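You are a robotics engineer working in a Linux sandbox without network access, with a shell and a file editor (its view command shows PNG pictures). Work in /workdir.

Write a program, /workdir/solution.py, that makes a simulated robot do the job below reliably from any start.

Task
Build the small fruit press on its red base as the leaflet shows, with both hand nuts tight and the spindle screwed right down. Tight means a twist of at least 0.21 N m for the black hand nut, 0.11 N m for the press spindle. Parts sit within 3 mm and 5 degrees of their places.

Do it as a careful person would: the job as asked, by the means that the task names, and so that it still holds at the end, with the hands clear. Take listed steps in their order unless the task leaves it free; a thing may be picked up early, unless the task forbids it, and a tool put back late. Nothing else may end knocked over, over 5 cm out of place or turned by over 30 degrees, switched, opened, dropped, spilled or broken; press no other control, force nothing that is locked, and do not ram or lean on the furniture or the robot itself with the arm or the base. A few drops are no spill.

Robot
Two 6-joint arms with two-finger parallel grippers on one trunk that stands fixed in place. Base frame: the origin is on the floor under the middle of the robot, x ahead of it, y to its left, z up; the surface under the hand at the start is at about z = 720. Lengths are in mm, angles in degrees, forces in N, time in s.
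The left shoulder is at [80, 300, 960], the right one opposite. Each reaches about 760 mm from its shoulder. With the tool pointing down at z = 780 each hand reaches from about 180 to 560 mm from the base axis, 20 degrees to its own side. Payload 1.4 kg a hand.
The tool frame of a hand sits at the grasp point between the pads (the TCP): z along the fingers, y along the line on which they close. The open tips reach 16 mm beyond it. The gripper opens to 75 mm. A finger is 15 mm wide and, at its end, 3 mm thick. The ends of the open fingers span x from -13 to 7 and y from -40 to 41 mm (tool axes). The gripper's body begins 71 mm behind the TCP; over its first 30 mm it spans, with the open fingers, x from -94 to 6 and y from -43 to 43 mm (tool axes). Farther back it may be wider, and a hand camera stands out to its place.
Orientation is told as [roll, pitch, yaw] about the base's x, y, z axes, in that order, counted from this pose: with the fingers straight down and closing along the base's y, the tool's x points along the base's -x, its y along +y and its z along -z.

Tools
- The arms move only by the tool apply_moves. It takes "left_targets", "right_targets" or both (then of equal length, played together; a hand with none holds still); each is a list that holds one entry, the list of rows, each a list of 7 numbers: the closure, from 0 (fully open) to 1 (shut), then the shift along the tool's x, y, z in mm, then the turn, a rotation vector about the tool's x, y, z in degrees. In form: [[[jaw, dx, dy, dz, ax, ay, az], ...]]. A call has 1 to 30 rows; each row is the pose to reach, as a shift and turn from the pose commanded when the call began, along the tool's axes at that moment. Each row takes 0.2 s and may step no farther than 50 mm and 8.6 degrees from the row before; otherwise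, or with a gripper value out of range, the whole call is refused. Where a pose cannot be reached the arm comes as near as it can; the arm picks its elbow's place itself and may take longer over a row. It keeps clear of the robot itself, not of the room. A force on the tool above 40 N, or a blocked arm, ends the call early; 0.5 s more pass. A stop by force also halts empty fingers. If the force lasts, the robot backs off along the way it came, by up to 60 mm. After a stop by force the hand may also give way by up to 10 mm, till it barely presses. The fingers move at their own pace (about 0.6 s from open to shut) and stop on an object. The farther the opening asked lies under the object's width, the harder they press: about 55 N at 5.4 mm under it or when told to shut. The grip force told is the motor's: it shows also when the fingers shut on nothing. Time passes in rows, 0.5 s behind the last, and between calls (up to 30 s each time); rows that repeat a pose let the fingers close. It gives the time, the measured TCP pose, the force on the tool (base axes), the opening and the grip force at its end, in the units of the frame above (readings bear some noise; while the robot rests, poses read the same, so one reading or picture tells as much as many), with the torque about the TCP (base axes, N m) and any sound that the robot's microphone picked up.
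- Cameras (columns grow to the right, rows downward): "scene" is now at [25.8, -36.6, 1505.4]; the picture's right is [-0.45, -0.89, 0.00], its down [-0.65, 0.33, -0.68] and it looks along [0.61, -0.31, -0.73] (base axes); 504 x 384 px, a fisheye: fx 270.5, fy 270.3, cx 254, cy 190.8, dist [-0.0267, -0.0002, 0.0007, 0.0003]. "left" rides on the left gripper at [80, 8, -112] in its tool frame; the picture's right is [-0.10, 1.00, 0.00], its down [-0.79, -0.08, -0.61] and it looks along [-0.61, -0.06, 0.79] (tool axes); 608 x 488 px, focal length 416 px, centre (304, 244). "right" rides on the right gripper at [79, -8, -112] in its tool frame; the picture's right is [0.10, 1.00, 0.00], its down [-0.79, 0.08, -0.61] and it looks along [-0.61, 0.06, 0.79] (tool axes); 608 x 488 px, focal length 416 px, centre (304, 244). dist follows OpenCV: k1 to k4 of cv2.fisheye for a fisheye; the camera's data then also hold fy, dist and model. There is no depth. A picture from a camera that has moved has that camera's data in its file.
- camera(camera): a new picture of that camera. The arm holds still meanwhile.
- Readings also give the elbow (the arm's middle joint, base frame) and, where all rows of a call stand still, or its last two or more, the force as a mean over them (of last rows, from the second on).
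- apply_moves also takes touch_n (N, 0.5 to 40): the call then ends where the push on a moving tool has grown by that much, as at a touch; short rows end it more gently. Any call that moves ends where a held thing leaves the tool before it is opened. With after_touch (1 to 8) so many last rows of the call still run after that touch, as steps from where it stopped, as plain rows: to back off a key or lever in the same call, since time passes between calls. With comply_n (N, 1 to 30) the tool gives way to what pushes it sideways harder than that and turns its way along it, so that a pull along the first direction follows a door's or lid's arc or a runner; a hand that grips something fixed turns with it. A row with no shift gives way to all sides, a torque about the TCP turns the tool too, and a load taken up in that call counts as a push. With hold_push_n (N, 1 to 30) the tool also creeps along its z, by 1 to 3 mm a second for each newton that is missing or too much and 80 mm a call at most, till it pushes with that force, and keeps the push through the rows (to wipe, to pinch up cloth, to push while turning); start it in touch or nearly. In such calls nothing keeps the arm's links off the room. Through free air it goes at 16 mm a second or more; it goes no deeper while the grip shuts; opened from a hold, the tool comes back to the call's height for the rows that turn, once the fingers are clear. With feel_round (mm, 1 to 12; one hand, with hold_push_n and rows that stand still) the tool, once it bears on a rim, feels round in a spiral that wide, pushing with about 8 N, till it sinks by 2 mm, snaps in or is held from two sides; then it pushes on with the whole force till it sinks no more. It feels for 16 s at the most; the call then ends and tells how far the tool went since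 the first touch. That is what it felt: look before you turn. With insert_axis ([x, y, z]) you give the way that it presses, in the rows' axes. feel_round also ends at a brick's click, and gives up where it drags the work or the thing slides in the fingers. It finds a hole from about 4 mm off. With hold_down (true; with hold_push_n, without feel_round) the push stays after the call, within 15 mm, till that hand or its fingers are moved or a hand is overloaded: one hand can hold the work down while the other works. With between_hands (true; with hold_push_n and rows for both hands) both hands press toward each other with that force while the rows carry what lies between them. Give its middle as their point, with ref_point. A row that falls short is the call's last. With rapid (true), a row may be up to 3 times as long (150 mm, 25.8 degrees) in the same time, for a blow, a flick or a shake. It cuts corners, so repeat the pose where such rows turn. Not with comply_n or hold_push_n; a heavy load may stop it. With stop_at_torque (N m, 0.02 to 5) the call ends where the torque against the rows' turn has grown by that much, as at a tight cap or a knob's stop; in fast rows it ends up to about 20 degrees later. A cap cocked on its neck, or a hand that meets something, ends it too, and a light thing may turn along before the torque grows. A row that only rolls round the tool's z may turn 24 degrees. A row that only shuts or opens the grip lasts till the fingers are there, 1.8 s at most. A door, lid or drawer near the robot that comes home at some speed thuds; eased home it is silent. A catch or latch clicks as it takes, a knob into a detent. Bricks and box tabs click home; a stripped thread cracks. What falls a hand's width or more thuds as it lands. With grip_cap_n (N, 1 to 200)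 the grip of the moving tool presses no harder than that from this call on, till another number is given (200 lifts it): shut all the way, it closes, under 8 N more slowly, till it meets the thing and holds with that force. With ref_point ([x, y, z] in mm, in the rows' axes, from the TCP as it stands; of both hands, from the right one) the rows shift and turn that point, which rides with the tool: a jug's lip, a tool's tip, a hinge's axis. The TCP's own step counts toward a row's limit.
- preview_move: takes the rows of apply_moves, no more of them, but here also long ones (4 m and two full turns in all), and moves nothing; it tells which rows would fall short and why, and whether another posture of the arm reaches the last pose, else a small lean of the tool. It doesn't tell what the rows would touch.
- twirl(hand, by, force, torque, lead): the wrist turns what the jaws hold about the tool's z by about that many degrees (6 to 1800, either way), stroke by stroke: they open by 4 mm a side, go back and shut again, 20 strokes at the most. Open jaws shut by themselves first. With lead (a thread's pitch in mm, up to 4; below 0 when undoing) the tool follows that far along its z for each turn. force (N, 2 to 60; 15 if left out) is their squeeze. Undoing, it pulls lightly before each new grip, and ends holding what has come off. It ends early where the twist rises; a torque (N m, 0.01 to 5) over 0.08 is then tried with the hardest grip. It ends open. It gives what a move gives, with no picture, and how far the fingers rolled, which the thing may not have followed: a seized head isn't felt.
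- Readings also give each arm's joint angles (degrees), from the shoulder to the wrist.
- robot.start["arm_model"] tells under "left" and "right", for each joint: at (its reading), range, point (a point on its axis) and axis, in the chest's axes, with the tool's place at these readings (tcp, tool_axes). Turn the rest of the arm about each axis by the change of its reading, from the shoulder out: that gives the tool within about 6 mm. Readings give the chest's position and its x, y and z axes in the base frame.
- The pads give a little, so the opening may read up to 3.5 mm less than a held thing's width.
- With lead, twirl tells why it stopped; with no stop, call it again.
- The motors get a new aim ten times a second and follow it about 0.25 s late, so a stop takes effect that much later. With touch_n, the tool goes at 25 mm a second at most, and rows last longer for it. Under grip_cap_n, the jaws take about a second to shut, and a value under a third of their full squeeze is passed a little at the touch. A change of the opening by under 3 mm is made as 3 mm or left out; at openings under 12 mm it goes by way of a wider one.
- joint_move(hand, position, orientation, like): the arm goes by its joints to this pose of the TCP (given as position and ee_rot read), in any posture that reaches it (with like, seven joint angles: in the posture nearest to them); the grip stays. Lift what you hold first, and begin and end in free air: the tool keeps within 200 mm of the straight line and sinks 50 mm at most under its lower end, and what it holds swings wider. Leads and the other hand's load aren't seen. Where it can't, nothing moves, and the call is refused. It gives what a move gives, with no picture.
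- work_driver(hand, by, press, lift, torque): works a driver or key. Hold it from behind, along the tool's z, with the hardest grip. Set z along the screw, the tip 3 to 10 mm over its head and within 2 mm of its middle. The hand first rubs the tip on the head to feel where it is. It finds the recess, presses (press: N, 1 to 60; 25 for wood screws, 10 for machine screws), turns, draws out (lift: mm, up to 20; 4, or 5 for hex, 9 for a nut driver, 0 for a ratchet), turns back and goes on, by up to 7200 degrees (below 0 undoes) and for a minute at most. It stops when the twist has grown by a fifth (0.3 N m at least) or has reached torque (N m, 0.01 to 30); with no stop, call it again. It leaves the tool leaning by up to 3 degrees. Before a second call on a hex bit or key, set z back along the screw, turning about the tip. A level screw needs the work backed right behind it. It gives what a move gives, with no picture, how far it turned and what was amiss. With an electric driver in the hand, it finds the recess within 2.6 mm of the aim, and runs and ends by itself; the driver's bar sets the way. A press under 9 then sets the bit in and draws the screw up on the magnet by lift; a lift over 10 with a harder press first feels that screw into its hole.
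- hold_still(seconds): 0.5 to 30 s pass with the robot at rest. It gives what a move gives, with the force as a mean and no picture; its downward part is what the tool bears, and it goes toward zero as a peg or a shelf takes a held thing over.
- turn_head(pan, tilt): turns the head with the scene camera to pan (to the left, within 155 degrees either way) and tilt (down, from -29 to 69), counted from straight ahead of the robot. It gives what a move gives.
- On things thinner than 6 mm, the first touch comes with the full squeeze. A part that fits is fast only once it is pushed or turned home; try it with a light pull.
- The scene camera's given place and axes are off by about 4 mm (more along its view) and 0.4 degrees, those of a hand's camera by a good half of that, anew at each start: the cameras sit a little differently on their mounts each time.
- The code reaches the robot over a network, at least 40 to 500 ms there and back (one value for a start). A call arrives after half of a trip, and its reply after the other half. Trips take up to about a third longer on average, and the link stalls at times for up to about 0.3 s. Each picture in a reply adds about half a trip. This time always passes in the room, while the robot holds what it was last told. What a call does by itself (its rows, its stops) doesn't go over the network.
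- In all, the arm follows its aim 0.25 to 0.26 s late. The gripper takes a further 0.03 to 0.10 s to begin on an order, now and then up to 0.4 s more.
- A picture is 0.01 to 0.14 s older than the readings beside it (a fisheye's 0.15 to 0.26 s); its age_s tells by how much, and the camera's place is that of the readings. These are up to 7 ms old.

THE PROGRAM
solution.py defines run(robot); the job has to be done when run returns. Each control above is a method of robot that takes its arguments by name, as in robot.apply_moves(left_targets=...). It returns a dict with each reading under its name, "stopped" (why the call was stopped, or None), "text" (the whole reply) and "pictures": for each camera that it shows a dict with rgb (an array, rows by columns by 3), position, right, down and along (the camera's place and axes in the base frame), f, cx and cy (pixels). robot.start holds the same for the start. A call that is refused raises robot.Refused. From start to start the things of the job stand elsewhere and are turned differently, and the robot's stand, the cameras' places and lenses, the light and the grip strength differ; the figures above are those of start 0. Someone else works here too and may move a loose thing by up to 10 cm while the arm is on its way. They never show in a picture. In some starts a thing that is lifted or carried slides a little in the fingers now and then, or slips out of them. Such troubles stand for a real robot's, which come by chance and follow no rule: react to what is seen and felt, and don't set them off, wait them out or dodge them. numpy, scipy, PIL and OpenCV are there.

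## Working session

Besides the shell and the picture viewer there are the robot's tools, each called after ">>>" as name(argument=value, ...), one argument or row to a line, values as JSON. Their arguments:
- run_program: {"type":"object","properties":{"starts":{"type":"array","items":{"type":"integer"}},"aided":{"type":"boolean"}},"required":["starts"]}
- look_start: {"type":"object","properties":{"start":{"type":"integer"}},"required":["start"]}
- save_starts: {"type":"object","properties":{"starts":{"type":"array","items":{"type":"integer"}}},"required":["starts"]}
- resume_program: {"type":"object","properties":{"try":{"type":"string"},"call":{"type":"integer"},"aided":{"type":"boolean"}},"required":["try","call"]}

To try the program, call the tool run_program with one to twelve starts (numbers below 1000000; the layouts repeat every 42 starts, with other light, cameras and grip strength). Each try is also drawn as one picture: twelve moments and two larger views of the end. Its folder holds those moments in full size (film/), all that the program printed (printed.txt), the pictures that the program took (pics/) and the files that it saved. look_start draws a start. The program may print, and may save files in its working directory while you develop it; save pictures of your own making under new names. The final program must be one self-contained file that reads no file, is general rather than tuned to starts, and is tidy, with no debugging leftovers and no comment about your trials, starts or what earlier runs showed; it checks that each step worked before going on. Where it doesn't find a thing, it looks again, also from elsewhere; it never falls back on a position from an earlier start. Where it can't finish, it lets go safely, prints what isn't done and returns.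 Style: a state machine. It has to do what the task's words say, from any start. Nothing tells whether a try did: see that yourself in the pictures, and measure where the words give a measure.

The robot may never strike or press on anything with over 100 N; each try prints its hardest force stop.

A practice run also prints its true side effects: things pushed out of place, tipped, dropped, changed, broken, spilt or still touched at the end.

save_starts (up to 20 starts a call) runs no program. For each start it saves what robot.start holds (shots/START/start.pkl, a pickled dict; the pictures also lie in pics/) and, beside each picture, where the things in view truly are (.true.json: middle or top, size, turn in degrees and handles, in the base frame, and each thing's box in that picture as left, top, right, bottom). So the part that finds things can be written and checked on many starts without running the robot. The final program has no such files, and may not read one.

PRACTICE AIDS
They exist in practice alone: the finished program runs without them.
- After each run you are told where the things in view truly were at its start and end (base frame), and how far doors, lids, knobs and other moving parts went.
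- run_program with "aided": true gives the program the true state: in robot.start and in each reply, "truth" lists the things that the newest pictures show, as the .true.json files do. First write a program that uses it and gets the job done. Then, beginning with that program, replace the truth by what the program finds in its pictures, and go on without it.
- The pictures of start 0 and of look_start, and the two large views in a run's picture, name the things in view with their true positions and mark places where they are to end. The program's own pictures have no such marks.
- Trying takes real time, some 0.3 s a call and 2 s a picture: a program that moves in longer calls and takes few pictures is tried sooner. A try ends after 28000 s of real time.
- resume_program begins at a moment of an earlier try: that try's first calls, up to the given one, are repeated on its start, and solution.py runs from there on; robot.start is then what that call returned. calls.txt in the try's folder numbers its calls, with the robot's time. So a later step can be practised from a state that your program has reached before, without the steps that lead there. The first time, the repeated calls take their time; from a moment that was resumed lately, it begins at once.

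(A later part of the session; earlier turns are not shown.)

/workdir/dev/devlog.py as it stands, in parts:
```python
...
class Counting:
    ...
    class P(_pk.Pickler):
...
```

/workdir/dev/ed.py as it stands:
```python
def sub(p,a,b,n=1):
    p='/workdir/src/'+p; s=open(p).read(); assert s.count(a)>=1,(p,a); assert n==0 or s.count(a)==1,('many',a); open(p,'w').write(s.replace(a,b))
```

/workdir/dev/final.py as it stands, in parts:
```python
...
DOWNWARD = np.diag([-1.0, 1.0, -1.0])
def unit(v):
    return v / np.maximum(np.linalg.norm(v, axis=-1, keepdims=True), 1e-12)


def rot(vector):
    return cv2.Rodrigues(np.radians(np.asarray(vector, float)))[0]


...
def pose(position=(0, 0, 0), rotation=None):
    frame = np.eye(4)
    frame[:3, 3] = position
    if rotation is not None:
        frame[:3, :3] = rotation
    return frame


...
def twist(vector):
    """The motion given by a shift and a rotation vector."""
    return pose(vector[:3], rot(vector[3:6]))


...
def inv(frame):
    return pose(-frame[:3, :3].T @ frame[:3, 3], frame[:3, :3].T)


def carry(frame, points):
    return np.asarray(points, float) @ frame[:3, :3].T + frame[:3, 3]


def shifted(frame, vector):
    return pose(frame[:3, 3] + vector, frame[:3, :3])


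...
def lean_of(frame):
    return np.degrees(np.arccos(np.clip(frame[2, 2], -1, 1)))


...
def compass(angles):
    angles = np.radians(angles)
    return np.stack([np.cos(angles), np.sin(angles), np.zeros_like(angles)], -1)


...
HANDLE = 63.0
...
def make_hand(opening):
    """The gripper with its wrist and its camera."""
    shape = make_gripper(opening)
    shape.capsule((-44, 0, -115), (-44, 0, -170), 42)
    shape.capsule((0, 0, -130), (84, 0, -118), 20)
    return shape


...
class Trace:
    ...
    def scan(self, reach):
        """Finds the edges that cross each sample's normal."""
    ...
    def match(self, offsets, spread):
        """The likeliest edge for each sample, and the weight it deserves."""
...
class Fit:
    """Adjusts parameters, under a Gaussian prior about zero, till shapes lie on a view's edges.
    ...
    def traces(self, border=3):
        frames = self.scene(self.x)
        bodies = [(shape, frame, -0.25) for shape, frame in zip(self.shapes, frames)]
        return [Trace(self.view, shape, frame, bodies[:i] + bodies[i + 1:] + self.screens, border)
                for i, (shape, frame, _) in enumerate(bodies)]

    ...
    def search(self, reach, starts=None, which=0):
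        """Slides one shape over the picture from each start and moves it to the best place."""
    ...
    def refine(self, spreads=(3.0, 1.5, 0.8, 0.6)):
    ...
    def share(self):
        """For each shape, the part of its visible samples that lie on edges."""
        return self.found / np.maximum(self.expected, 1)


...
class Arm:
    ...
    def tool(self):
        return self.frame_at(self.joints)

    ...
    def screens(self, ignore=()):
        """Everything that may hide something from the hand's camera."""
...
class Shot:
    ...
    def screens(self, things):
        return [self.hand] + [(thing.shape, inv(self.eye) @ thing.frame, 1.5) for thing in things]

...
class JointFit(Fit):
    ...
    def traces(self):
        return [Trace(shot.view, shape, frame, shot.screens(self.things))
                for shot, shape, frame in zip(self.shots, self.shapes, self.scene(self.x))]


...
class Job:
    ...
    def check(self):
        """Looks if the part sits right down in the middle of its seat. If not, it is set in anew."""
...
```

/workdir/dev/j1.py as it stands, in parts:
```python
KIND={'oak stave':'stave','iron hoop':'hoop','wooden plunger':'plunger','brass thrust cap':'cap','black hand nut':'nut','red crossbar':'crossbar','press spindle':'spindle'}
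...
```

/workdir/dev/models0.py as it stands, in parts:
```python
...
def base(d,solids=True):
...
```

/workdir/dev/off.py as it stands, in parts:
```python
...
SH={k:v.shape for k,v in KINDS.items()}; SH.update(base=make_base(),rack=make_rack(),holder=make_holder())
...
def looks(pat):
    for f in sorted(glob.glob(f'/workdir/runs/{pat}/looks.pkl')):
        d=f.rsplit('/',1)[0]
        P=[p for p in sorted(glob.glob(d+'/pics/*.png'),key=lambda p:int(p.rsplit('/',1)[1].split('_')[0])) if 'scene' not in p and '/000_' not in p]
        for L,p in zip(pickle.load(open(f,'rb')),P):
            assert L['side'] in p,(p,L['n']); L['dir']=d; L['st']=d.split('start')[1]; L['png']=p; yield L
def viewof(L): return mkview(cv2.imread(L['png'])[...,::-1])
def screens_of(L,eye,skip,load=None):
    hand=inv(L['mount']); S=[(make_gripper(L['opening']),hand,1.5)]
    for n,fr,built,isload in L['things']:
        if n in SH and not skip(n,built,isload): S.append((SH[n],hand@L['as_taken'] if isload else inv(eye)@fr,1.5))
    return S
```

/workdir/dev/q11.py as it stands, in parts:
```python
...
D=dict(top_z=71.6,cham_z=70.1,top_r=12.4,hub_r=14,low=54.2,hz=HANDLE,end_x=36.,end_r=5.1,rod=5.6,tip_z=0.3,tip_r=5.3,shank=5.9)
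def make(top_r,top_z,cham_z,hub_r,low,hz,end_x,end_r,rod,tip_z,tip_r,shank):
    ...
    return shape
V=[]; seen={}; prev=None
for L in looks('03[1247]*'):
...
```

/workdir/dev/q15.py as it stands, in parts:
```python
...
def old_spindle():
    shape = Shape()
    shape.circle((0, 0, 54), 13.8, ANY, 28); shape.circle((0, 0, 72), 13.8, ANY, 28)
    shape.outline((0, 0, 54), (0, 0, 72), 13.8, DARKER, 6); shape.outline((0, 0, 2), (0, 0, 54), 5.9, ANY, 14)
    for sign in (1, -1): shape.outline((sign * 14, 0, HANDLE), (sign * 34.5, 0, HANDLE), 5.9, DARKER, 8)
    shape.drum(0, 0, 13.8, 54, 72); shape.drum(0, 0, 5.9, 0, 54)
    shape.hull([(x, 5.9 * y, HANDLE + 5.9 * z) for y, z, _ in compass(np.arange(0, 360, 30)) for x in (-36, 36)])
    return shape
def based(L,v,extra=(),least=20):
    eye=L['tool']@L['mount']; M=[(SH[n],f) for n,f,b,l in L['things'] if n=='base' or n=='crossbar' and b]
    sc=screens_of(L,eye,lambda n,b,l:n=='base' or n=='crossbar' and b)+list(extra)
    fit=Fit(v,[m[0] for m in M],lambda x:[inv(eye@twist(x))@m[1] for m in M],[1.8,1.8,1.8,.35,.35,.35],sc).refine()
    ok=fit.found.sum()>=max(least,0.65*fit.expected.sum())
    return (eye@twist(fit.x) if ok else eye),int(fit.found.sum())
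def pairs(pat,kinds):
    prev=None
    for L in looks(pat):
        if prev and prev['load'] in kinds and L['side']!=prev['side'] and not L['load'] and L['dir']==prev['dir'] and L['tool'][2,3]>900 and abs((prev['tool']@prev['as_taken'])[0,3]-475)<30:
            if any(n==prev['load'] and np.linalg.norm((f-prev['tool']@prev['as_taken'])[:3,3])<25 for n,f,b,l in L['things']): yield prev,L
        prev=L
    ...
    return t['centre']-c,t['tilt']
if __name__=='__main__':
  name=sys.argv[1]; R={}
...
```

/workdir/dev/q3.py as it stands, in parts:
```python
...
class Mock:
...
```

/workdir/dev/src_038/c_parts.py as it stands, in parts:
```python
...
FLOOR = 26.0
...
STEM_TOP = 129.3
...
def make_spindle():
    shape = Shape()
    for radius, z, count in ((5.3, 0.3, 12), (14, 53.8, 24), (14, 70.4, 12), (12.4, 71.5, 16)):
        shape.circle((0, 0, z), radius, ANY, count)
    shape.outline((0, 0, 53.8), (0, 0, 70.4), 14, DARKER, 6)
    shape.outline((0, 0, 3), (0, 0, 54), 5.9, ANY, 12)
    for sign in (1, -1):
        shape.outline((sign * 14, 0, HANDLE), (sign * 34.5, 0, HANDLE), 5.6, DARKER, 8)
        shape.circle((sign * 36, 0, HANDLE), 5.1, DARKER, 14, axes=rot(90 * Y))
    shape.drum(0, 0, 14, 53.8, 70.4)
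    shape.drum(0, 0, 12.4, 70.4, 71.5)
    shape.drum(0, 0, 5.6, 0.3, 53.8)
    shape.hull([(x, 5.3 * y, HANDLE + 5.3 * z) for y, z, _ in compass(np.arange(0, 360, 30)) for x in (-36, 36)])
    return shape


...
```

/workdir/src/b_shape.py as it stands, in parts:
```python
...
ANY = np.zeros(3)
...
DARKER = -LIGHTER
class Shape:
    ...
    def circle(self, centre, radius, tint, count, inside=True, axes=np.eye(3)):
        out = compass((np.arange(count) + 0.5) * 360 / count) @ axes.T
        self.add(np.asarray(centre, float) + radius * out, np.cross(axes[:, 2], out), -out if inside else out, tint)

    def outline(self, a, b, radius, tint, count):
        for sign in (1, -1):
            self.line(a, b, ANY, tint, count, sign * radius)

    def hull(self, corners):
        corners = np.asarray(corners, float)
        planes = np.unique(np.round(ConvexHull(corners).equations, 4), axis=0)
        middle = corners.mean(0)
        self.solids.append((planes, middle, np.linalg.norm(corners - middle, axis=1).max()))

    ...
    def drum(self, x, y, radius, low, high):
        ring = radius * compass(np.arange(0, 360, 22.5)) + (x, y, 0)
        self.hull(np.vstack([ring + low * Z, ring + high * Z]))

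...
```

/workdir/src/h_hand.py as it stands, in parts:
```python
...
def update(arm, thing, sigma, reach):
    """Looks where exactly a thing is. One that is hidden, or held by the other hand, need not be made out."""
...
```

View /workdir/dev/m.png

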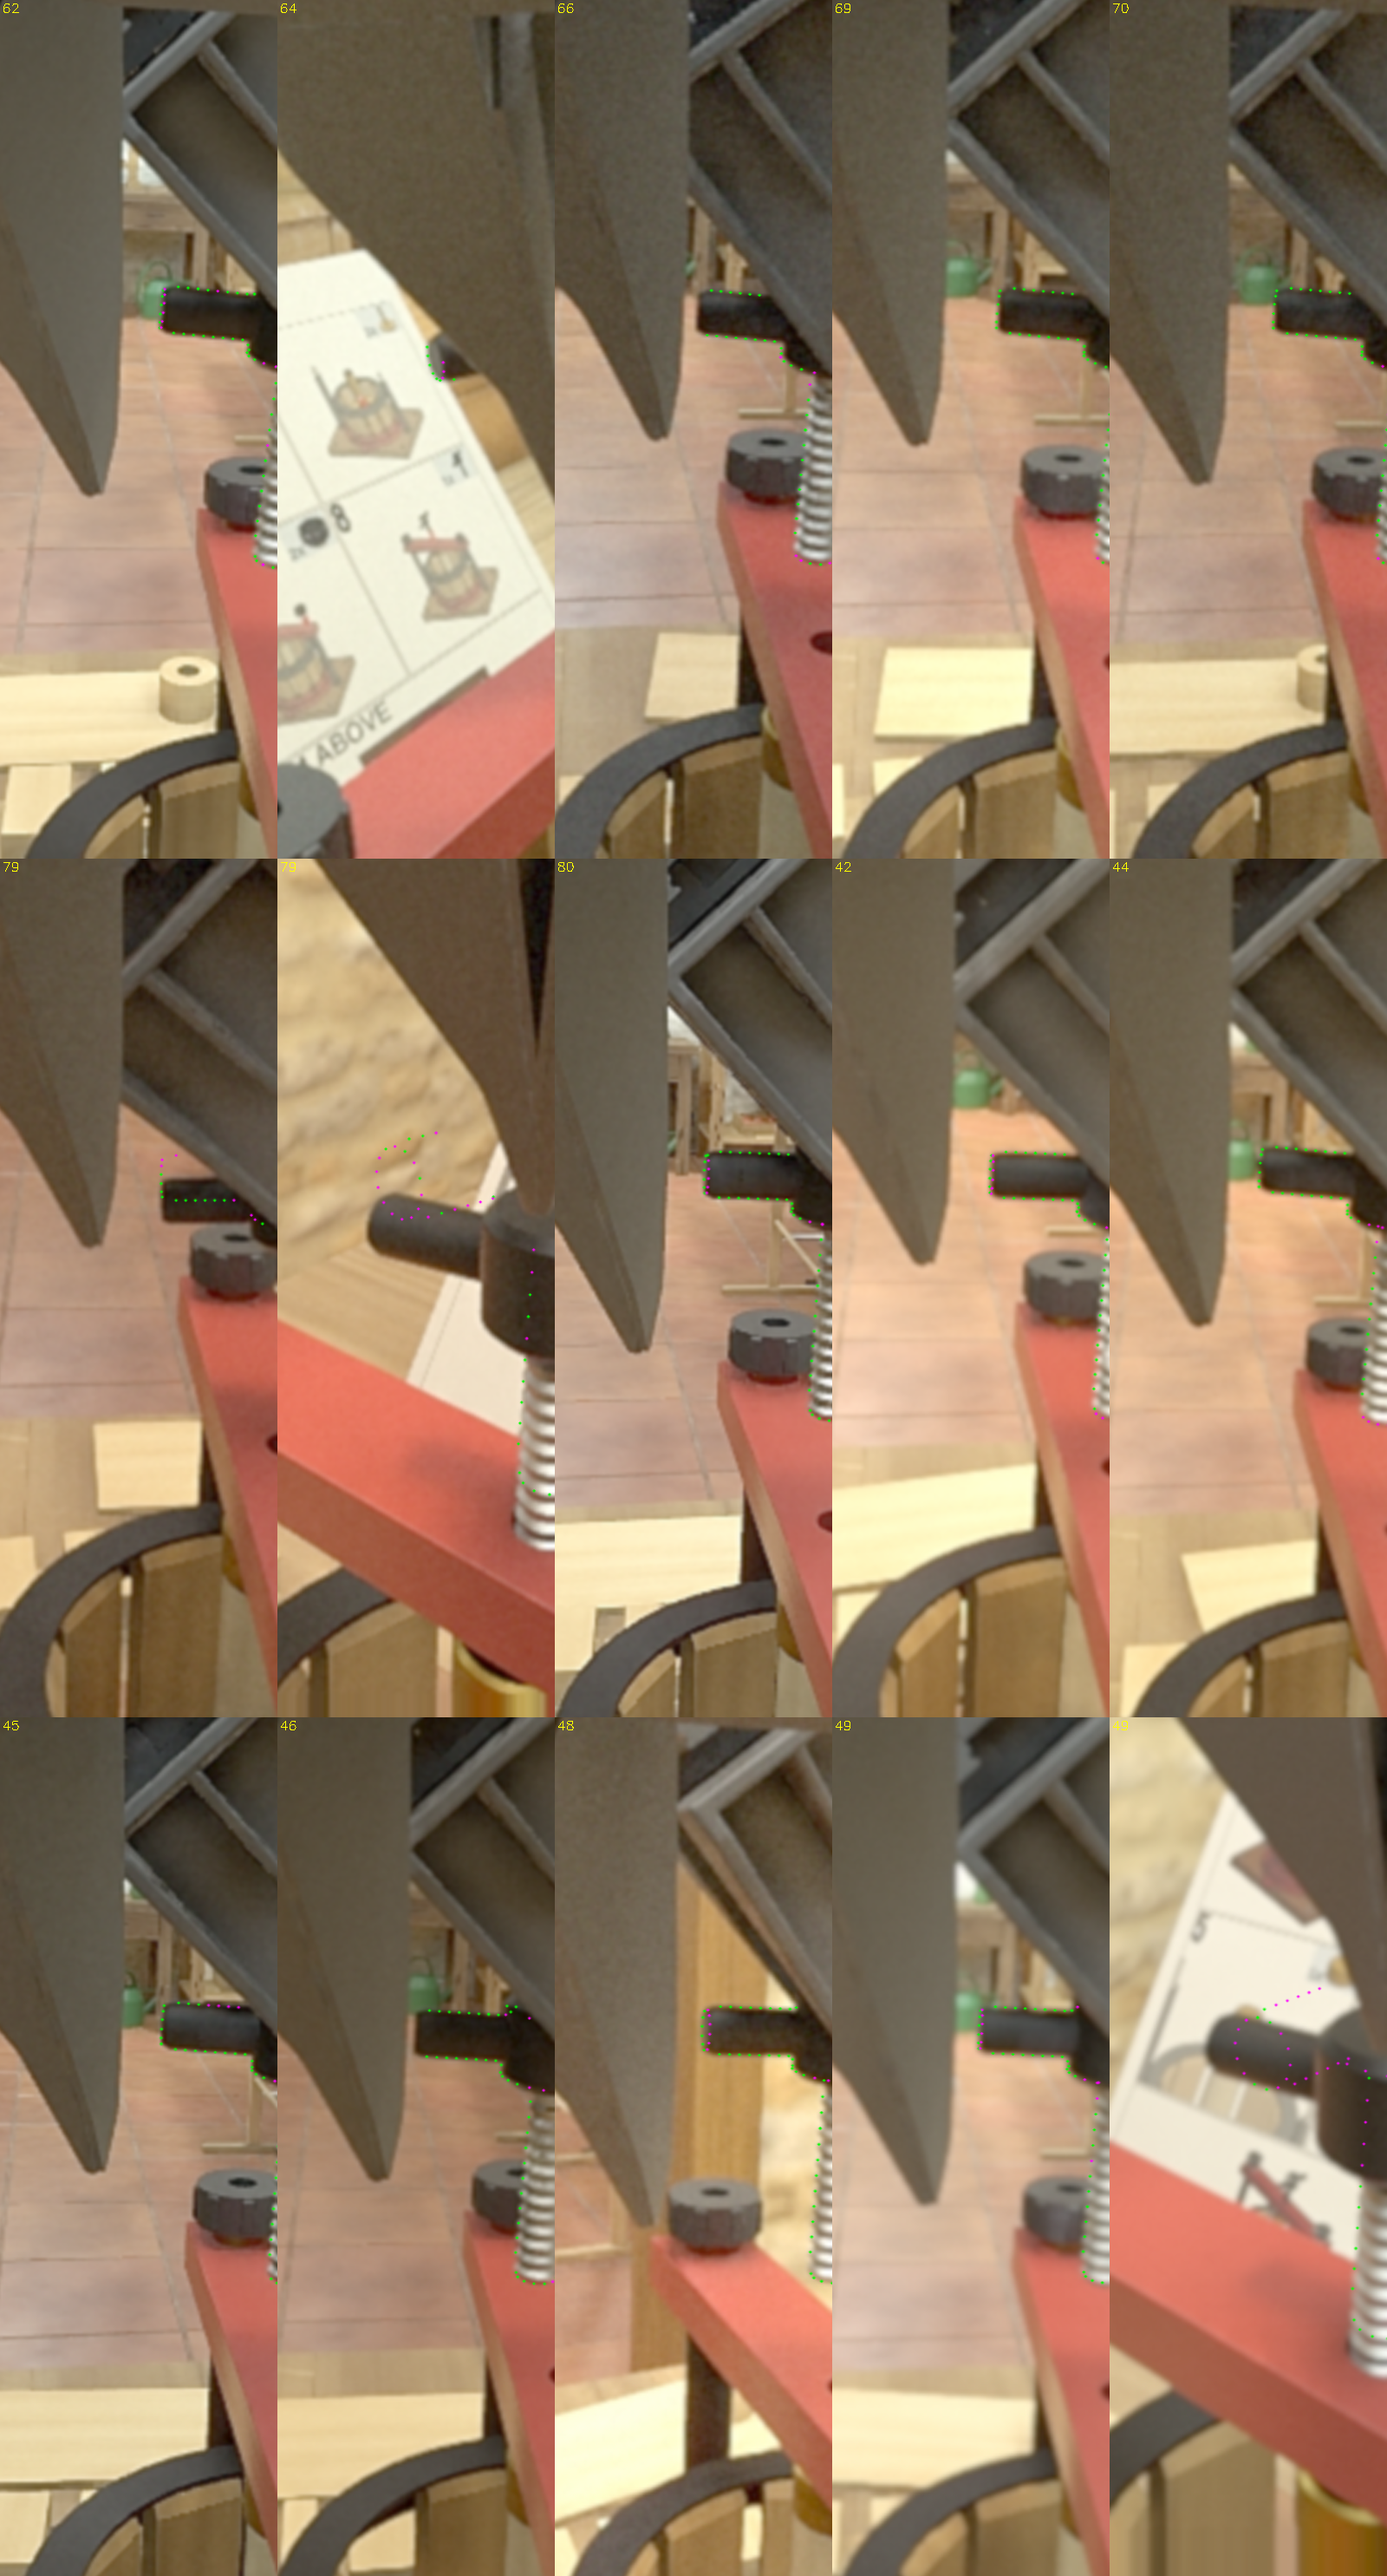

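```bash
cd /workdir/dev; cat > q17.py <<'E'
from q15 import *
from q11 import make,D
name='spindle'; V=[]; PAIRS=[]
def side_fit(shape,vc,ec,eh,P0,sc):
    ray=unit(carry(P0,shape.middle)-eh[:3,3]); ray2=unit(carry(P0,shape.middle)-ec[:3,3]); side=unit(np.cross(ray,Z)); up=np.cross(side,ray)
    def pl(x): return shifted(P0@pose(HANDLE*Z)@twist((0,0,0,*x[3:6]))@pose(-HANDLE*Z),x[0]*ray+x[1]*side+x[2]*up)
    def mk(s):
        f=Fit(vc,[shape],lambda x:[inv(ec)@shifted(pl(x),x[6]*ray2)],[4,.3,2,.3,3,.7,4],sc,(0,0,0,0,s,0,0)); f.search(8); return f.refine((2,1.2,.8,.6))
    f=max((mk(s) for s in(-6,-3,0,3,6)),key=lambda f:3*f.found[0]-2*f.expected[0]-abs(f.x[0])); return pl(f.x),f
for H,L in pairs('03[78]*',[name]):
    vh,vc=viewof(H),viewof(L); eh,nh=based(H,vh); tool=eh@inv(H['mount']); P0=tool@H['as_taken']
    e0=L['tool']@L['mount']; hand=[(make_hand(H['opening']),inv(e0)@tool,1.5)]
    ec,nc=based(L,vc,hand); hand=[(make_hand(H['opening']),inv(ec)@tool,1.5)]
    sc=screens_of(L,ec,lambda n,b,l:n==name and not b)+hand
    P2,f=side_fit(SH[name],vc,ec,eh,P0,sc)
    if f.share[0]>0.72:
        ray=unit(carry(inv(eh)@P2,SH[name].middle))
        V.append(('hand',vh,inv(eh)@P2,Mock(H).screens(0),[1.,1.,.3,.3,.3,1.5])); V.append(('side',vc,f.scene(f.x)[0],sc,[1,1,1,1,1,1.])); PAIRS.append((H,vh,inv(tool)@P2))
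prev=None;k=0
for L in looks('03[2478]*'):
    T=[t for t in L['things'] if t[0]==name and not t[2] and not t[3]]
    if T and not L['load'] and T[0][1][2,3]<730 and np.linalg.norm((T[0][1]-L['tool'])[:3,3])<200 and lean_of(L['tool']@pose((0,0,0),DOWNWARD))>25:
        eye=L['tool']@L['mount']; P=T[0][1].copy()
        if abs(np.dot(unit(P[:3,3]+60*Z-eye[:3,3]),eye[:3,2]))<0.9: continue
        if not prev or prev[0]!=L['dir']: prev=(L['dir'],P[:3,3].copy(),0); 
        elif prev[2]>=1: continue
        else: prev=(prev[0],prev[1],1)
        P[:3,3]=prev[1]; sc=screens_of(L,eye,lambda n,b,l:n==name)
        V.append(('stand',viewof(L),inv(eye)@P,sc,[1.2,1.2,.3,.3,.3,2]))
print({k:sum(v[0]==k for v in V) for k in('hand','side','stand')})
def fit(shape,v,x=None,free=0):
    _,view,F,sc,sg=v; c=carry(F,55*Z); w=unit(c); a=unit(np.cross(Y,w)); A=np.array([a,np.cross(w,a),w]); sg=list(sg)
    if free: sg[2]=6
    f=Fit(view,[shape],lambda x:[shifted(F@pose(55*Z)@twist((0,0,0,*x[3:]))@pose(-55*Z),x[:3]@A)],sg,sc,x)
    return f.refine((3,1.5,.8,.6) if x is None else (1,.6))
def report(shape,tag):
    F=[fit(shape,v,None,1) for v in V]
    for k in('hand','side','stand'):
        d=np.array([(f.x[2],f.share[0]) for f,v in zip(F,V) if v[0]==k]); print(tag,k,'depth %.1f +- %.1f share %.2f'%(np.median(d[:,0]),d[:,0].std(),d[:,1].mean()),flush=True)
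if __name__=='__main__':
  report(old_spindle(),'old'); report(SH[name],'new')
  D.update(low=53.8,cham_z=70.4,top_z=71.5)
  def score(f):
    t=f.traces()[0]; t.scan(3); return t.match(np.zeros(len(t.points)),0.5)[1].sum()-.4*len(t.points)
  F=[fit(make(**D),v) for v in V]
  for it in range(2):
    for k in D:
        if k=='hz': continue
        sc={}
        for d in (-.9,-.5,-.25,0,.25,.5,.9) if it==0 else (-.3,-.15,0,.15,.3):
            E=dict(D); E[k]+=d*(2 if k in('end_x','tip_z') else 1); m=make(**E); sc[round(E[k],2)]=sum(score(fit(m,v,f.x)) for v,f in zip(V,F))
        D[k]=max(sc,key=sc.get); print(k,{a:int(b) for a,b in sc.items()},flush=True)
    F=[fit(make(**D),v) for v in V]
  print(D); report(make(**D),'fit')
E
sed -i 's/^V=\[\]; seen={}; prev=None$/V=[]; seen={}; prev=None/; s/^for L in looks(.03\[1247\]\*.):/for L in (looks("03[1247]*") if __name__=="__main__" else ()):/' q11.py; time python3 q17.py
```

```text
{'hand': 12, 'side': 12, 'stand': 57}
old hand depth 1.1 +- 1.9 share 0.68
old side depth 2.1 +- 1.4 share 0.84
old stand depth 1.5 +- 2.0 share 0.74
new hand depth 2.0 +- 2.6 share 0.68
new side depth 0.6 +- 1.2 share 0.83
new stand depth 3.6 +- 2.1 share 0.70
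top_z {70.6: 717, 71.0: 785, 71.25: 810, 71.5: 829, 71.75: 793, 72.0: 757, 72.4: 740}
cham_z {69.5: 845, 69.9: 846, 70.15: 846, 70.4: 829, 70.65: 788, 70.9: 777, 71.3: 866}
top_r {11.5: 814, 11.9: 826, 12.15: 844, 12.4: 866, 12.65: 900, 12.9: 943, 13.3: 1008}
hub_r {13.1: 746, 13.5: 1093, 13.75: 1187, 14: 1008, 14.25: 712, 14.5: 507, 14.9: 376}
low {52.9: 1134, 53.3: 1213, 53.55: 1229, 53.8: 1187, 54.05: 1117, 54.3: 1022, 54.7: 888}
end_x {34.2: 1005, 35.0: 1130, 35.5: 1221, 36.0: 1229, 36.5: 1168, 37.0: 1087, 37.8: 979}
end_r {4.2: 1038, 4.6: 1195, 4.85: 1276, 5.1: 1229, 5.35: 1140, 5.6: 1023, 6.0: 840}
rod {4.7: 992, 5.1: 1187, 5.35: 1327, 5.6: 1276, 5.85: 1193, 6.1: 1024, 6.5: 839}
tip_z {-1.5: 1274, -0.7: 1272, -0.2: 1305, 0.3: 1327, 0.8: 1347, 1.3: 1334, 2.1: 1336}
tip_r {4.4: 1330, 4.8: 1327, 5.05: 1336, 5.3: 1347, 5.55: 1346, 5.8: 1342, 6.2: 1313}
shank {5.0: 923, 5.4: 1108, 5.65: 1273, 5.9: 1347, 6.15: 1111, 6.4: 924, 6.8: 762}
top_z {71.2: 1391, 71.35: 1420, 71.5: 1418, 71.65: 1375, 71.8: 1341}
cham_z {71.0: 1246, 71.15: 1332, 71.3: 1420, 71.45: 1490, 71.6: 1511}
top_r {13.0: 1486, 13.15: 1495, 13.3: 1511, 13.45: 1523, 13.6: 1532}
hub_r {13.45: 1368, 13.6: 1494, 13.75: 1532, 13.9: 1442, 14.05: 1252}
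low {53.25: 1478, 53.4: 1509, 53.55: 1532, 53.7: 1518, 53.85: 1483}
end_x {35.4: 1422, 35.7: 1491, 36.0: 1532, 36.3: 1534, 36.6: 1508}
end_r {4.55: 1381, 4.7: 1478, 4.85: 1534, 5.0: 1498, 5.15: 1381}
rod {5.05: 1383, 5.2: 1460, 5.35: 1534, 5.5: 1510, 5.65: 1441}
tip_z {0.2: 1509, 0.5: 1529, 0.8: 1534, 1.1: 1520, 1.4: 1531}
tip_r {5.0: 1521, 5.15: 1531, 5.3: 1534, 5.45: 1535, 5.6: 1537}
shank {5.6: 1391, 5.75: 1513, 5.9: 1537, 6.05: 1398, 6.2: 1245}
{'top_z': 71.35, 'cham_z': 71.6, 'top_r': 13.6, 'hub_r': 13.75, 'low': 53.55, 'hz': 63.0, 'end_x': 36.3, 'end_r': 4.85, 'rod': 5.35, 'tip_z': 0.8, 'tip_r': 5.6, 'shank': 5.9}
fit hand depth 0.2 +- 1.2 share 0.74
fit side depth 2.9 +- 2.1 share 0.82
fit stand depth 0.3 +- 2.0 share 0.78
real	5m0.117s
user	4m46.689s
sys	0m1.089s
```

```bash
cd /workdir/dev; cat q9.py; python3 q9.py '03[2478]*' | cut -c1-200; cat ../src/a_geom.py | sed -n '18,83p'
```

```text
from off import *
for f in sorted(glob.glob(f'/workdir/runs/{sys.argv[1]}/looks.pkl')):
    L=pickle.load(open(f,'rb')); out=[]; last={}
    for l in L:
        for t in l['truth']:
            k=KIND.get(t['name'])
            if k in('plunger','cap','hoop') and abs(t['centre'][0]-475)<9 and abs(t['centre'][1]+58)<9 and t['centre'][2]<{'plunger':817,'cap':885,'hoop':840}[k]:
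                c=(t['centre'][0]-475,t['centre'][1]+58)
                if last.get(k)!=c: last[k]=c; out.append('%s%d(%s):%g,%g'%(k[0],l['n'],(l['load'] or '-')[:3],*c))
    print(f.split('/')[-2],' '.join(out))
032_start19 h437(-):-2,-1 p467(-):-2,0 c496(-):-2,1 p496(-):-2,1
032_start20 
032_start21 
032_start22 
032_start23 h382(-):1,3 p408(-):-2,1 c441(-):-2,1 p441(-):-3,1
032_start24 h404(-):-1,1 p430(-):-2,-2 c458(-):-3,0 p458(-):-3,0
032_start25 
032_start26 h396(-):-1,-1
032_start27 h394(-):-1,-1 p445(-):-3,0 c481(-):-2,0 h497(cro):1,-2 h529(-):1,0 h627(-):1,1 h660(-):2,1 h759(-):3,1
032_start28 
032_start29 h448(-):0,1 p473(-):-2,-1 c495(-):-3,-1 p495(-):-2,-2
032_start30 h405(-):-2,-1 p433(-):-1,-1 c461(-):-1,-1
034_start31 h406(-):-1,-2 p435(-):1,-2 c458(-):-1,-3 p458(-):-1,-3
034_start32 h444(-):0,0 p524(-):-3,0 c549(-):-2,0 p549(-):-2,0
034_start33 h439(-):-2,-2 p466(-):1,0 c491(-):1,0 p491(-):0,0
034_start34 h416(-):-2,-4 p444(-):1,1 c469(-):0,2 p469(-):0,2
034_start35 h396(-):0,-1 p427(-):-3,-2 c453(-):-2,-1 p453(-):-2,-1
034_start36 h419(-):0,0 p448(-):-2,-1 c475(-):-2,0 p475(-):-2,0
034_start37 
034_start38 h409(-):1,2 p437(-):1,1 c468(-):0,3 p468(-):0,3
037_start62 h420(-):1,0 p450(-):0,-2 c476(-):-2,-2 p476(-):-2,-2
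037_start64 h409(-):-1,1 p439(-):-1,-1 p481(cap):-1,-2 c491(-):-2,2 p491(-):-3,2
037_start66 h378(-):-1,-1 p403(-):-1,-1 c427(-):-3,1 p427(-):-3,2
037_start69 h380(-):-1,0 p404(-):1,-1 c429(-):-2,0 p429(-):-3,1 h694(nut):1,0
037_start70 h438(-):0,0 p463(-):-1,-1 c489(-):-2,-2 p489(-):-2,-2
037_start73 h454(-):1,1 p481(-):-2,-1 c503(-):-1,-1 p503(-):-1,-1
037_start79 h442(-):-2,-2 p471(-):-3,-1 c496(-):-2,0 p496(-):-3,0
037_start80 h431(-):-1,0 p456(-):1,0 c483(-):-1,3 p483(-):-1,3
038_start42 h398(-):-1,-1 p422(plu):0,-1 p427(plu):2,1 p432(-):2,2 c457(cap):0,3 p457(cap):-1,3 c463(-):1,1 p463(-):1,2
038_start43 h398(-):2,0
038_start44 h404(-):1,0 p429(plu):1,0 p435(-):0,0 c516(cap):-1,-1 p516(cap):-1,0 c522(-):0,0
038_start45 h511(-):1,1 p537(plu):2,2 p544(-):2,0 c639(cap):1,-1 p639(cap):2,-1 c646(-):0,0 p646(-):0,0
038_start46 h495(-):-2,-1 h569(-):-2,-2 p638(plu):-1,-1 p643(-):-1,0 c665(cap):-2,-1 p665(cap):-3,-1 p671(-):-2,-1
038_start47 
038_start48 h412(-):0,-1 p435(plu):-1,0 p442(-):2,1 c466(cap):0,2 p466(cap):0,2 c471(cap):0,1 p471(cap):0,1
038_start49 h391(-):0,0 p425(plu):1,2 p431(-):1,1 p453(cap):-3,-2 c459(-):-1,-1 p459(-):-2,-2
    return v / np.maximum(np.linalg.norm(v, axis=-1, keepdims=True), 1e-12)


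def rot(vector):
    return cv2.Rodrigues(np.radians(np.asarray(vector, float)))[0]


def rotvec(matrix):
    return Rotation.from_matrix(matrix[:3, :3]).as_rotvec(degrees=True)


def pose(position=(0, 0, 0), rotation=None):
    frame = np.eye(4)
    frame[:3, 3] = position
    if rotation is not None:
        frame[:3, :3] = rotation
    return frame


def upright(x, y, z, yaw=0.0):
    return pose((x, y, z), rot(Z * yaw))


def twist(vector):
    """The motion given by a shift and a rotation vector."""
    return pose(vector[:3], rot(vector[3:6]))


def untwist(frame):
    return np.r_[frame[:3, 3], rotvec(frame)]


def inv(frame):
    return pose(-frame[:3, :3].T @ frame[:3, 3], frame[:3, :3].T)


def carry(frame, points):
    return np.asarray(points, float) @ frame[:3, :3].T + frame[:3, 3]


def shifted(frame, vector):
    return pose(frame[:3, 3] + vector, frame[:3, :3])


def turned(frame, vector, point):
    """The frame after a turn about a point of the frame it is given in."""
    return pose(point, rot(vector)) @ pose(-np.asarray(point, float)) @ frame


def yaw_of(frame):
    return np.degrees(np.arctan2(frame[1, 0], frame[0, 0]))


def lean_of(frame):
    return np.degrees(np.arccos(np.clip(frame[2, 2], -1, 1)))


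def wrap(angle, period=360.0):
    return (angle + period / 2) % period - period / 2


def compass(angles):
    angles = np.radians(angles)
    return np.stack([np.cos(angles), np.sin(angles), np.zeros_like(angles)], -1)
```

```bash
cd /workdir/dev; python3 - <<'E'
from ed import sub
sub('c_parts.py','''    for radius, z, count in ((5.3, 0.3, 12), (14, 53.8, 24), (14, 70.4, 12), (12.4, 71.5, 16)):
        shape.circle((0, 0, z), radius, ANY, count)
    shape.outline((0, 0, 53.8), (0, 0, 70.4), 14, DARKER, 6)
    shape.outline((0, 0, 3), (0, 0, 54), 5.9, ANY, 12)
    for sign in (1, -1):
        shape.outline((sign * 14, 0, HANDLE), (sign * 34.5, 0, HANDLE), 5.6, DARKER, 8)
        shape.circle((sign * 36, 0, HANDLE), 5.1, DARKER, 14, axes=rot(90 * Y))
    shape.drum(0, 0, 14, 53.8, 70.4)
    shape.drum(0, 0, 12.4, 70.4, 71.5)
    shape.drum(0, 0, 5.6, 0.3, 53.8)
    shape.hull([(x, 5.3 * y, HANDLE + 5.3 * z) for y, z, _ in compass(np.arange(0, 360, 30)) for x in (-36, 36)])
''','''    for radius, z, count in ((5.5, 0.8, 12), (13.75, 53.55, 24), (13.6, 71.45, 24)):
        shape.circle((0, 0, z), radius, ANY, count)
    shape.outline((0, 0, 53.55), (0, 0, 71.45), 13.75, DARKER, 6)
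    shape.outline((0, 0, 3), (0, 0, 53.55), 5.9, ANY, 12)
    for sign in (1, -1):
        shape.outline((sign * 14, 0, HANDLE), (sign * 34.5, 0, HANDLE), 5.4, DARKER, 8)
        shape.circle((sign * 36.2, 0, HANDLE), 4.9, DARKER, 14, axes=rot(90 * Y))
    shape.drum(0, 0, 13.7, 53.55, 71.45)
    shape.drum(0, 0, 5.6, 0.8, 53.55)
    shape.hull([(x, 5.1 * y, HANDLE + 5.1 * z) for y, z, _ in compass(np.arange(0, 360, 30)) for x in (-36.2, 36.2)])
''')
E
cat > q18.py <<'E'
# check() accuracy for hoop/plunger/cap against truth
from q15 import *
ZS={'hoop':FLOOR+82.7,'plunger':FLOOR,'cap':FLOOR+STEM_TOP}; R={}
for L in looks(sys.argv[1]):
    on=[n for n,f,b,l in L['things'] if n in ZS and not l and np.linalg.norm(f[:2,3]-(475,-58))<25 and abs(f[2,3]-720-ZS[n])<12]
    if not on or np.linalg.norm(L['tool'][:2,3]-(475,-58))>190 or L['load'] not in (None,'cap') or any(n=='crossbar' and (b or f[2,3]>800) for n,f,b,l in L['things']): continue
    v=viewof(L); eye,nb=based(L,v); base=[t[1] for t in L['things'] if t[0]=='base'][0]; out=[]
    if nb<20: continue
    for name in on:
        if name=='hoop' and len(on)>2: continue
        T=[t for t in L['truth'] if KIND.get(t['name'])==name]
        if not T: continue
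        P=base@pose(ZS[name]*Z); sc=screens_of(L,eye,lambda n,b,l:n==name); ray=unit(carry(inv(eye)@P,SH[name].middle))
        f=max((Fit(v,[SH[name]],lambda x:[shifted(inv(eye)@P@twist(x),x[6]*ray)],[2.5,2.5,.7,.3,.3,.01,1.5],sc,(*s,0,0,0,0,0)).refine() for s in ((0,0),(3,0),(-3,0),(0,3),(0,-3))),key=lambda f:f.found[0])
        g=Fit(v,[SH[name]],lambda x:[inv(eye)@P@twist(x)],[2,2,6,2,2,2],sc).refine()
        t=np.array(T[0]['centre'][:2])-(475,-58.2); key=(name,len(on),L['load'],L['side'],int(np.linalg.norm(carry(inv(eye)@P,SH[name].middle))>240))
        R.setdefault(key,[]).append((*(f.x[:2]-t),*(g.x[:2]-t),f.x[2],f.share[0],f.found[0],nb))
for k,v in sorted(R.items(),key=str): v=np.array(v); print(k,len(v),'mean',v.mean(0).round(2),'sd',v.std(0)[:5].round(2))
E
python3 q18.py '03[2478]*'; python3 sum.py 037 038 | sed 's/ [WT][lr][0-9]*:[^ ]*//g'
```

```text
('cap', 3, None, 'left', 0) 17 mean [ 0.13 -0.21  0.31 -0.42 -0.11  0.93 45.53 71.06] sd [0.32 0.29 0.3  0.48 0.1 ]
('cap', 3, None, 'right', 0) 78 mean [ 1.12  0.19  1.52  0.01 -0.02  0.33  7.73 64.94] sd [1.09 0.96 0.98 0.91 0.14]
('cap', 3, None, 'right', 1) 28 mean [  0.37  -0.23   0.81   0.07  -0.07   0.54  22.11 152.25] sd [0.86 1.28 0.77 1.61 0.13]
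('hoop', 1, None, 'left', 1) 1 mean [ -0.92   0.81  -0.34   0.27  -0.2    0.82  72.   195.  ] sd [0. 0. 0. 0. 0.]
('hoop', 1, None, 'right', 0) 37 mean [ -0.36  -0.     0.36   0.22  -0.32   0.87  62.7  102.97] sd [0.28 0.35 0.39 0.43 0.09]
('hoop', 1, None, 'right', 1) 7 mean [ -0.48  -0.09  -0.02   0.19  -0.24   0.85  77.86 177.  ] sd [0.21 0.38 0.33 0.32 0.06]
('hoop', 2, 'cap', 'left', 0) 39 mean [-0.34  0.3   0.18 -0.14 -0.28  0.93 62.36 55.67] sd [0.29 0.42 0.35 0.58 0.13]
('hoop', 2, 'cap', 'left', 1) 4 mean [-0.45  0.31 -1.06  0.23 -0.15  0.83 48.   91.25] sd [0.67 0.18 0.32 0.1  0.11]
('hoop', 2, 'cap', 'right', 0) 24 mean [-0.3  -0.21  0.33  0.25 -0.3   0.93 57.79 55.88] sd [0.25 0.35 0.33 0.41 0.2 ]
('hoop', 2, None, 'left', 0) 1 mean [-0.3   0.21  0.46 -0.42 -0.45  0.93 50.   37.  ] sd [0. 0. 0. 0. 0.]
('hoop', 2, None, 'left', 1) 1 mean [ -0.34   0.49  -0.27   0.42  -0.1    0.76  54.   168.  ] sd [0. 0. 0. 0. 0.]
('hoop', 2, None, 'right', 0) 26 mean [-0.43 -0.42  0.05 -0.05 -0.29  0.94 76.15 74.73] sd [0.33 0.32 0.53 0.57 0.15]
('hoop', 2, None, 'right', 1) 7 mean [ -0.55  -0.37  -0.13  -0.2   -0.23   0.81  63.57 156.  ] sd [0.32 0.47 0.31 0.4  0.16]
('plunger', 2, 'cap', 'left', 0) 39 mean [-0.17  0.3  -0.24  0.51  0.16  0.91 67.15 55.67] sd [0.36 0.39 0.9  0.74 0.13]
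('plunger', 2, 'cap', 'left', 1) 4 mean [-1.27 -0.12 -1.7   0.06  0.1   0.47 34.   91.25] sd [0.8  0.13 0.43 0.48 0.1 ]
('plunger', 2, 'cap', 'right', 0) 24 mean [ 0.03 -0.07 -0.01 -0.12  0.09  0.88 60.92 55.88] sd [0.44 0.39 1.22 0.77 0.1 ]
('plunger', 2, None, 'left', 0) 1 mean [-0.01  0.88  0.88  0.6   0.17  0.85 52.   37.  ] sd [0. 0. 0. 0. 0.]
('plunger', 2, None, 'left', 1) 1 mean [ -0.12   0.06  -0.94   0.69   0.22   0.97  38.   168.  ] sd [0. 0. 0. 0. 0.]
('plunger', 2, None, 'right', 0) 26 mean [-0.12 -0.28 -0.4  -0.47  0.12  0.9  91.46 74.73] sd [0.33 0.33 0.43 0.38 0.16]
('plunger', 2, None, 'right', 1) 7 mean [ -0.19  -0.24  -1.16  -0.58   0.15   0.96  53.71 156.  ] sd [0.31 0.34 0.7  0.43 0.07]
('plunger', 3, None, 'left', 0) 17 mean [-0.05  0.17  0.58 -0.44  0.02  0.97 39.47 71.06] sd [0.38 0.33 0.71 0.74 0.07]
('plunger', 3, None, 'right', 0) 61 mean [ 1.55 -0.19  1.77 -0.09  0.    0.16  4.97 56.69] sd [1.39 1.18 1.24 1.24 0.04]
('plunger', 3, None, 'right', 1) 45 mean [  0.53   0.01   1.63   0.01  -0.05   0.78  22.24 130.44] sd [0.76 0.99 1.19 1.13 0.08]
037_start62 hoor15:2 plur30:1s capr30:1 cror25:1 nutl25:1 nutr35:1 spil45:1s
037_start64 hoor15:0! hoor15:1 plur20:1 capl30:5 cror35:1 nutl25:1 nutl0:0 nutr20:1 spil45:1ssrs spil45:0! spil300R:1
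037_start66 hoor15:1 plur25:1 capl30:1 cror25:1 nutl20:2s nutl15:0 nutr15:1 spil40:1s
037_start69 hoor15:1 plur35:1 capl30:1 cror30:1 nutl25:1 nutl0:0 nutr30:0! nutr30:0! nutr35:1 spil45:1
037_start70 hoor15:1 plur40:1 capr35:1 cror25:1 nutl25:1 nutr35:1 spil45:1
037_start73 hoor15:2 plur25:1 capr35:1s cror35:2 nutl30:1s!!!!!
037_start79 hoor15:3 plur25:1 capl30:1 cror35:2 nutl25:1 nutl15:0 nutr20:1 spil45:2ss
037_start80 hoor15:1 plur35:1 capl30:1 cror35:1 nutl25:2 nutl0:0 nutr20:0! nutr20:1 spil45:1s
038_start42 hoor15:1 plur20:1 capl30:1 cror25:2 nutl25:1 nutr40:1 spil45:1
038_start43 hoor15:2!r hoor15:4!r hoor15:1!rs hoor15:1!r hoor15:5!r hoor15:0D hoor15:4s!s
038_start44 hoor15:2 plur20:1 capl30:0D capl270R:1s cror25:1 nutl25:1 nutl5:0 nutr15:1 spil45:9s
038_start45 hoor15:0D hoor15:0D hoor15:1 plur25:1 capl30:0D capl210R:1! cror30:1s nutl25:1 nutl0:0 nutr20:2s spil45:1
038_start46 hoor15:3ssrs hoor15:2 plur20:1 capr30:1 cror25:2 nutl30:3s nutl5:0s nutr30:1 spil45:3ss
038_start47 Tr135R:0!
038_start48 hoor15:2 plur20:1 capl30:1 cror30:1 nutl20:1 nutr45:1 spil40:1
038_start49 hoor15:1 plur25:1 capr35:1s cror35:1 nutl30:3 nutr40:4ss spil45:9s
```

```bash
cd /workdir; grep -E 'rack|STOCK|TRUE|MOVE|TROUBLE|REGRIP' runs/038_start47/log.txt | tail -42 | cut -c1-210; cat dev/x2.py
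```

```text
1277   TRUE [('stave', 411, -58, 796, 0, 0), ('stave', 423, -20, 796, -36, 0), ('stave', 431, -52, 796, 9, 0), ('stave', 455, -119, 796, 72, 0), ('stave', 455, 2, 796, 108, 0), ('stave', 494, -119, 796, -72, 0)
1340   rack [442.51 125.72 720.  ] 25.5 [0]
1341   rack [629.44 171.8  720.  ] -268.0 [0]
1343   rack [673.83 151.02 720.  ] -287.0 [0]
1345   rack [701.04  86.62 720.  ] -183.0 [0]
1347   rack [441.37 196.4  720.  ] -127.5 [0]
1349   rack [516.21 206.71 720.  ] -213.5 [0]
1351   rack [474.   199.25 720.  ] -225.0 [0]
1352   rack [622.38 186.23 720.  ] -248.5 [0]
1472 STOCK missing [] [('cro', 304, -58, 719, 1), ('hoo', 365, -364, 719, 2), ('plu', 576, -350, 719, 2), ('nut', 474, 235, 726, 1), ('nut', 418, 208, 726, 2), ('spi', 546, 226, 726, -1), ('cap', 358, 217, 725,
1473 MOVE stave left -132.77 (12, 50) [674.68  84.69 722.67] 89.58 [411.83 -88.18 746.  ] final
1473 TROUBLE the stave is out of reach
1527   rack [441.92 126.55 720.  ] 66.5 [0]
1528   rack [426.5  253.63 720.  ] -58.0 [0]
1529   rack [446.18 253.78 720.  ] -92.5 [0]
1529   rack [374.18 251.67 720.  ] -83.5 [0]
1530   rack [469.32 255.6  720.  ] -81.0 [0]
1530   rack [483.48 253.72 720.  ] -81.5 [0]
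1531   rack [426.85 160.78 720.  ] -98.5 [0]
1532   rack [391.3 158.9 720. ] -117.0 [0]
1576 STOCK missing ['stave'] [('cro', 304, -58, 719, 1), ('hoo', 365, -364, 719, 3), ('plu', 576, -349, 719, 2), ('nut', 474, 235, 726, 1), ('nut', 418, 208, 726, 2), ('spi', 547, 226, 725, -1), ('cap', 358, 21
1576   TRUE [('stave', 411, -58, 796, 0, 0), ('stave', 423, -20, 796, -36, 0), ('stave', 431, -52, 796, 9, 0), ('stave', 455, -119, 796, 72, 0), ('stave', 455, 2, 796, 108, 0), ('stave', 494, -119, 796, -72, 0)
1636   rack [441.79 126.92 720.  ] 57.5 [0]
1638   rack [701.23  86.75 720.  ] -201.0 [0]
1640   rack [444.28 195.98 720.  ] -166.5 [0]
1641   rack [629.21 171.33 720.  ] -245.5 [0]
1643   rack [673.72 151.36 720.  ] -292.5 [0]
1644   rack [724.61  66.36 720.  ] -268.0 [0]
1645   rack [476.11 198.83 720.  ] -179.0 [0]
1648   rack [516.12 206.98 720.  ] -204.0 [0]
1776 STOCK missing ['stave'] [('cro', 304, -58, 719, 1), ('hoo', 365, -364, 719, 3), ('plu', 576, -350, 719, 2), ('nut', 474, 235, 726, 1), ('nut', 418, 208, 726, 2), ('spi', 546, 226, 726, -1), ('cap', 358, 21
1776   TRUE [('stave', 411, -58, 796, 0, 0), ('stave', 423, -20, 796, -36, 0), ('stave', 431, -52, 796, 9, 0), ('stave', 455, -119, 796, 72, 0), ('stave', 455, 2, 796, 108, 0), ('stave', 494, -119, 796, -72, 0)
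1839   rack [442.34 127.05 720.  ] -6.0 [0]
1841   rack [626.31 188.74 720.  ] -192.5 [0]
1842   rack [699.02 174.1  720.  ] -197.5 [0]
1843   rack [704.67  88.14 720.  ] -254.5 [0]
1844   rack [666.86 176.54 720.  ] -188.0 [0]
1845   rack [676.29 188.9  720.  ] -166.0 [0]
1847   rack [694.38 151.24 720.  ] -270.5 [0]
1849   rack [443.29 119.14 720.  ] -14.5 [0]
1963 STOCK missing ['stave'] [('cro', 304, -58, 719, 1), ('hoo', 365, -364, 719, 2), ('plu', 576, -350, 719, 2), ('nut', 475, 235, 725, 2), ('nut', 418, 208, 726, 2), ('spi', 547, 226, 725, -1), ('cap', 358, 21
1963   TRUE [('stave', 411, -58, 796, 0, 0), ('stave', 423, -20, 796, -36, 0), ('stave', 431, -52, 796, 9, 0), ('stave', 455, -119, 796, 72, 0), ('stave', 455, 2, 796, 108, 0), ('stave', 494, -119, 796, -72, 0)
from off import *
import time,core,os
WANT=['stave']*10+['hoop','plunger','cap','crossbar','nut','nut','spindle']
def load(st,tag=0):
    S=pickle.load(open(f'/workdir/runs/{st}/shots{tag}.pkl','rb'))
    room=Room(); room.set_base([t[1] for t in S[0]['things'] if t[0]=='base'][0]); shots=[]; T=[]
    room.things+=[Thing(n,SH[n],f,True) for n,f,b in S[0]['things'] if b and n in KINDS]
    for s in S:
        shots.append(Shot(View(s['pic']),s['eye'],(make_gripper(s['opening']),inv(s['mount']),1.5))); T+=s['truth']
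    return room,shots,T
if __name__=='__main__':
  if 'v' in sys.argv: core.LOG=lambda *a: print(*[round(float(x),2) if isinstance(x,float) else x for x in a])
  for st in sys.argv[1].split(','):
    st,tag=(st+':0').split(':')[:2]; run,st=st.split('_')
    t0=time.time(); room,shots,T=load(f'{run}_start{st}',int(tag)); W=list(WANT)
    for t in room.things:
        if t.name in W: W.remove(t.name)
    m=Survey(room,shots,bool(os.environ.get('LOST'))).take_stock(W,os.environ.get("LOST")); E=[]; off=np.r_[(475,-58)-room.base.frame[:2,3],0]
    for t in room.things:
        if t.name in MID and not t.built:
            TT=[q['centre']-off-carry(t.frame,MID[t.name]*Z) for q in T if KIND.get(q['name'])==t.name]; E.append(int(min(np.linalg.norm(TT,axis=1))) if TT else -1); E+=['lean%d'%lean_of(t.frame)]*int(t.fallen)
    print(st,int(time.time()-t0),m,E,flush=True)
```

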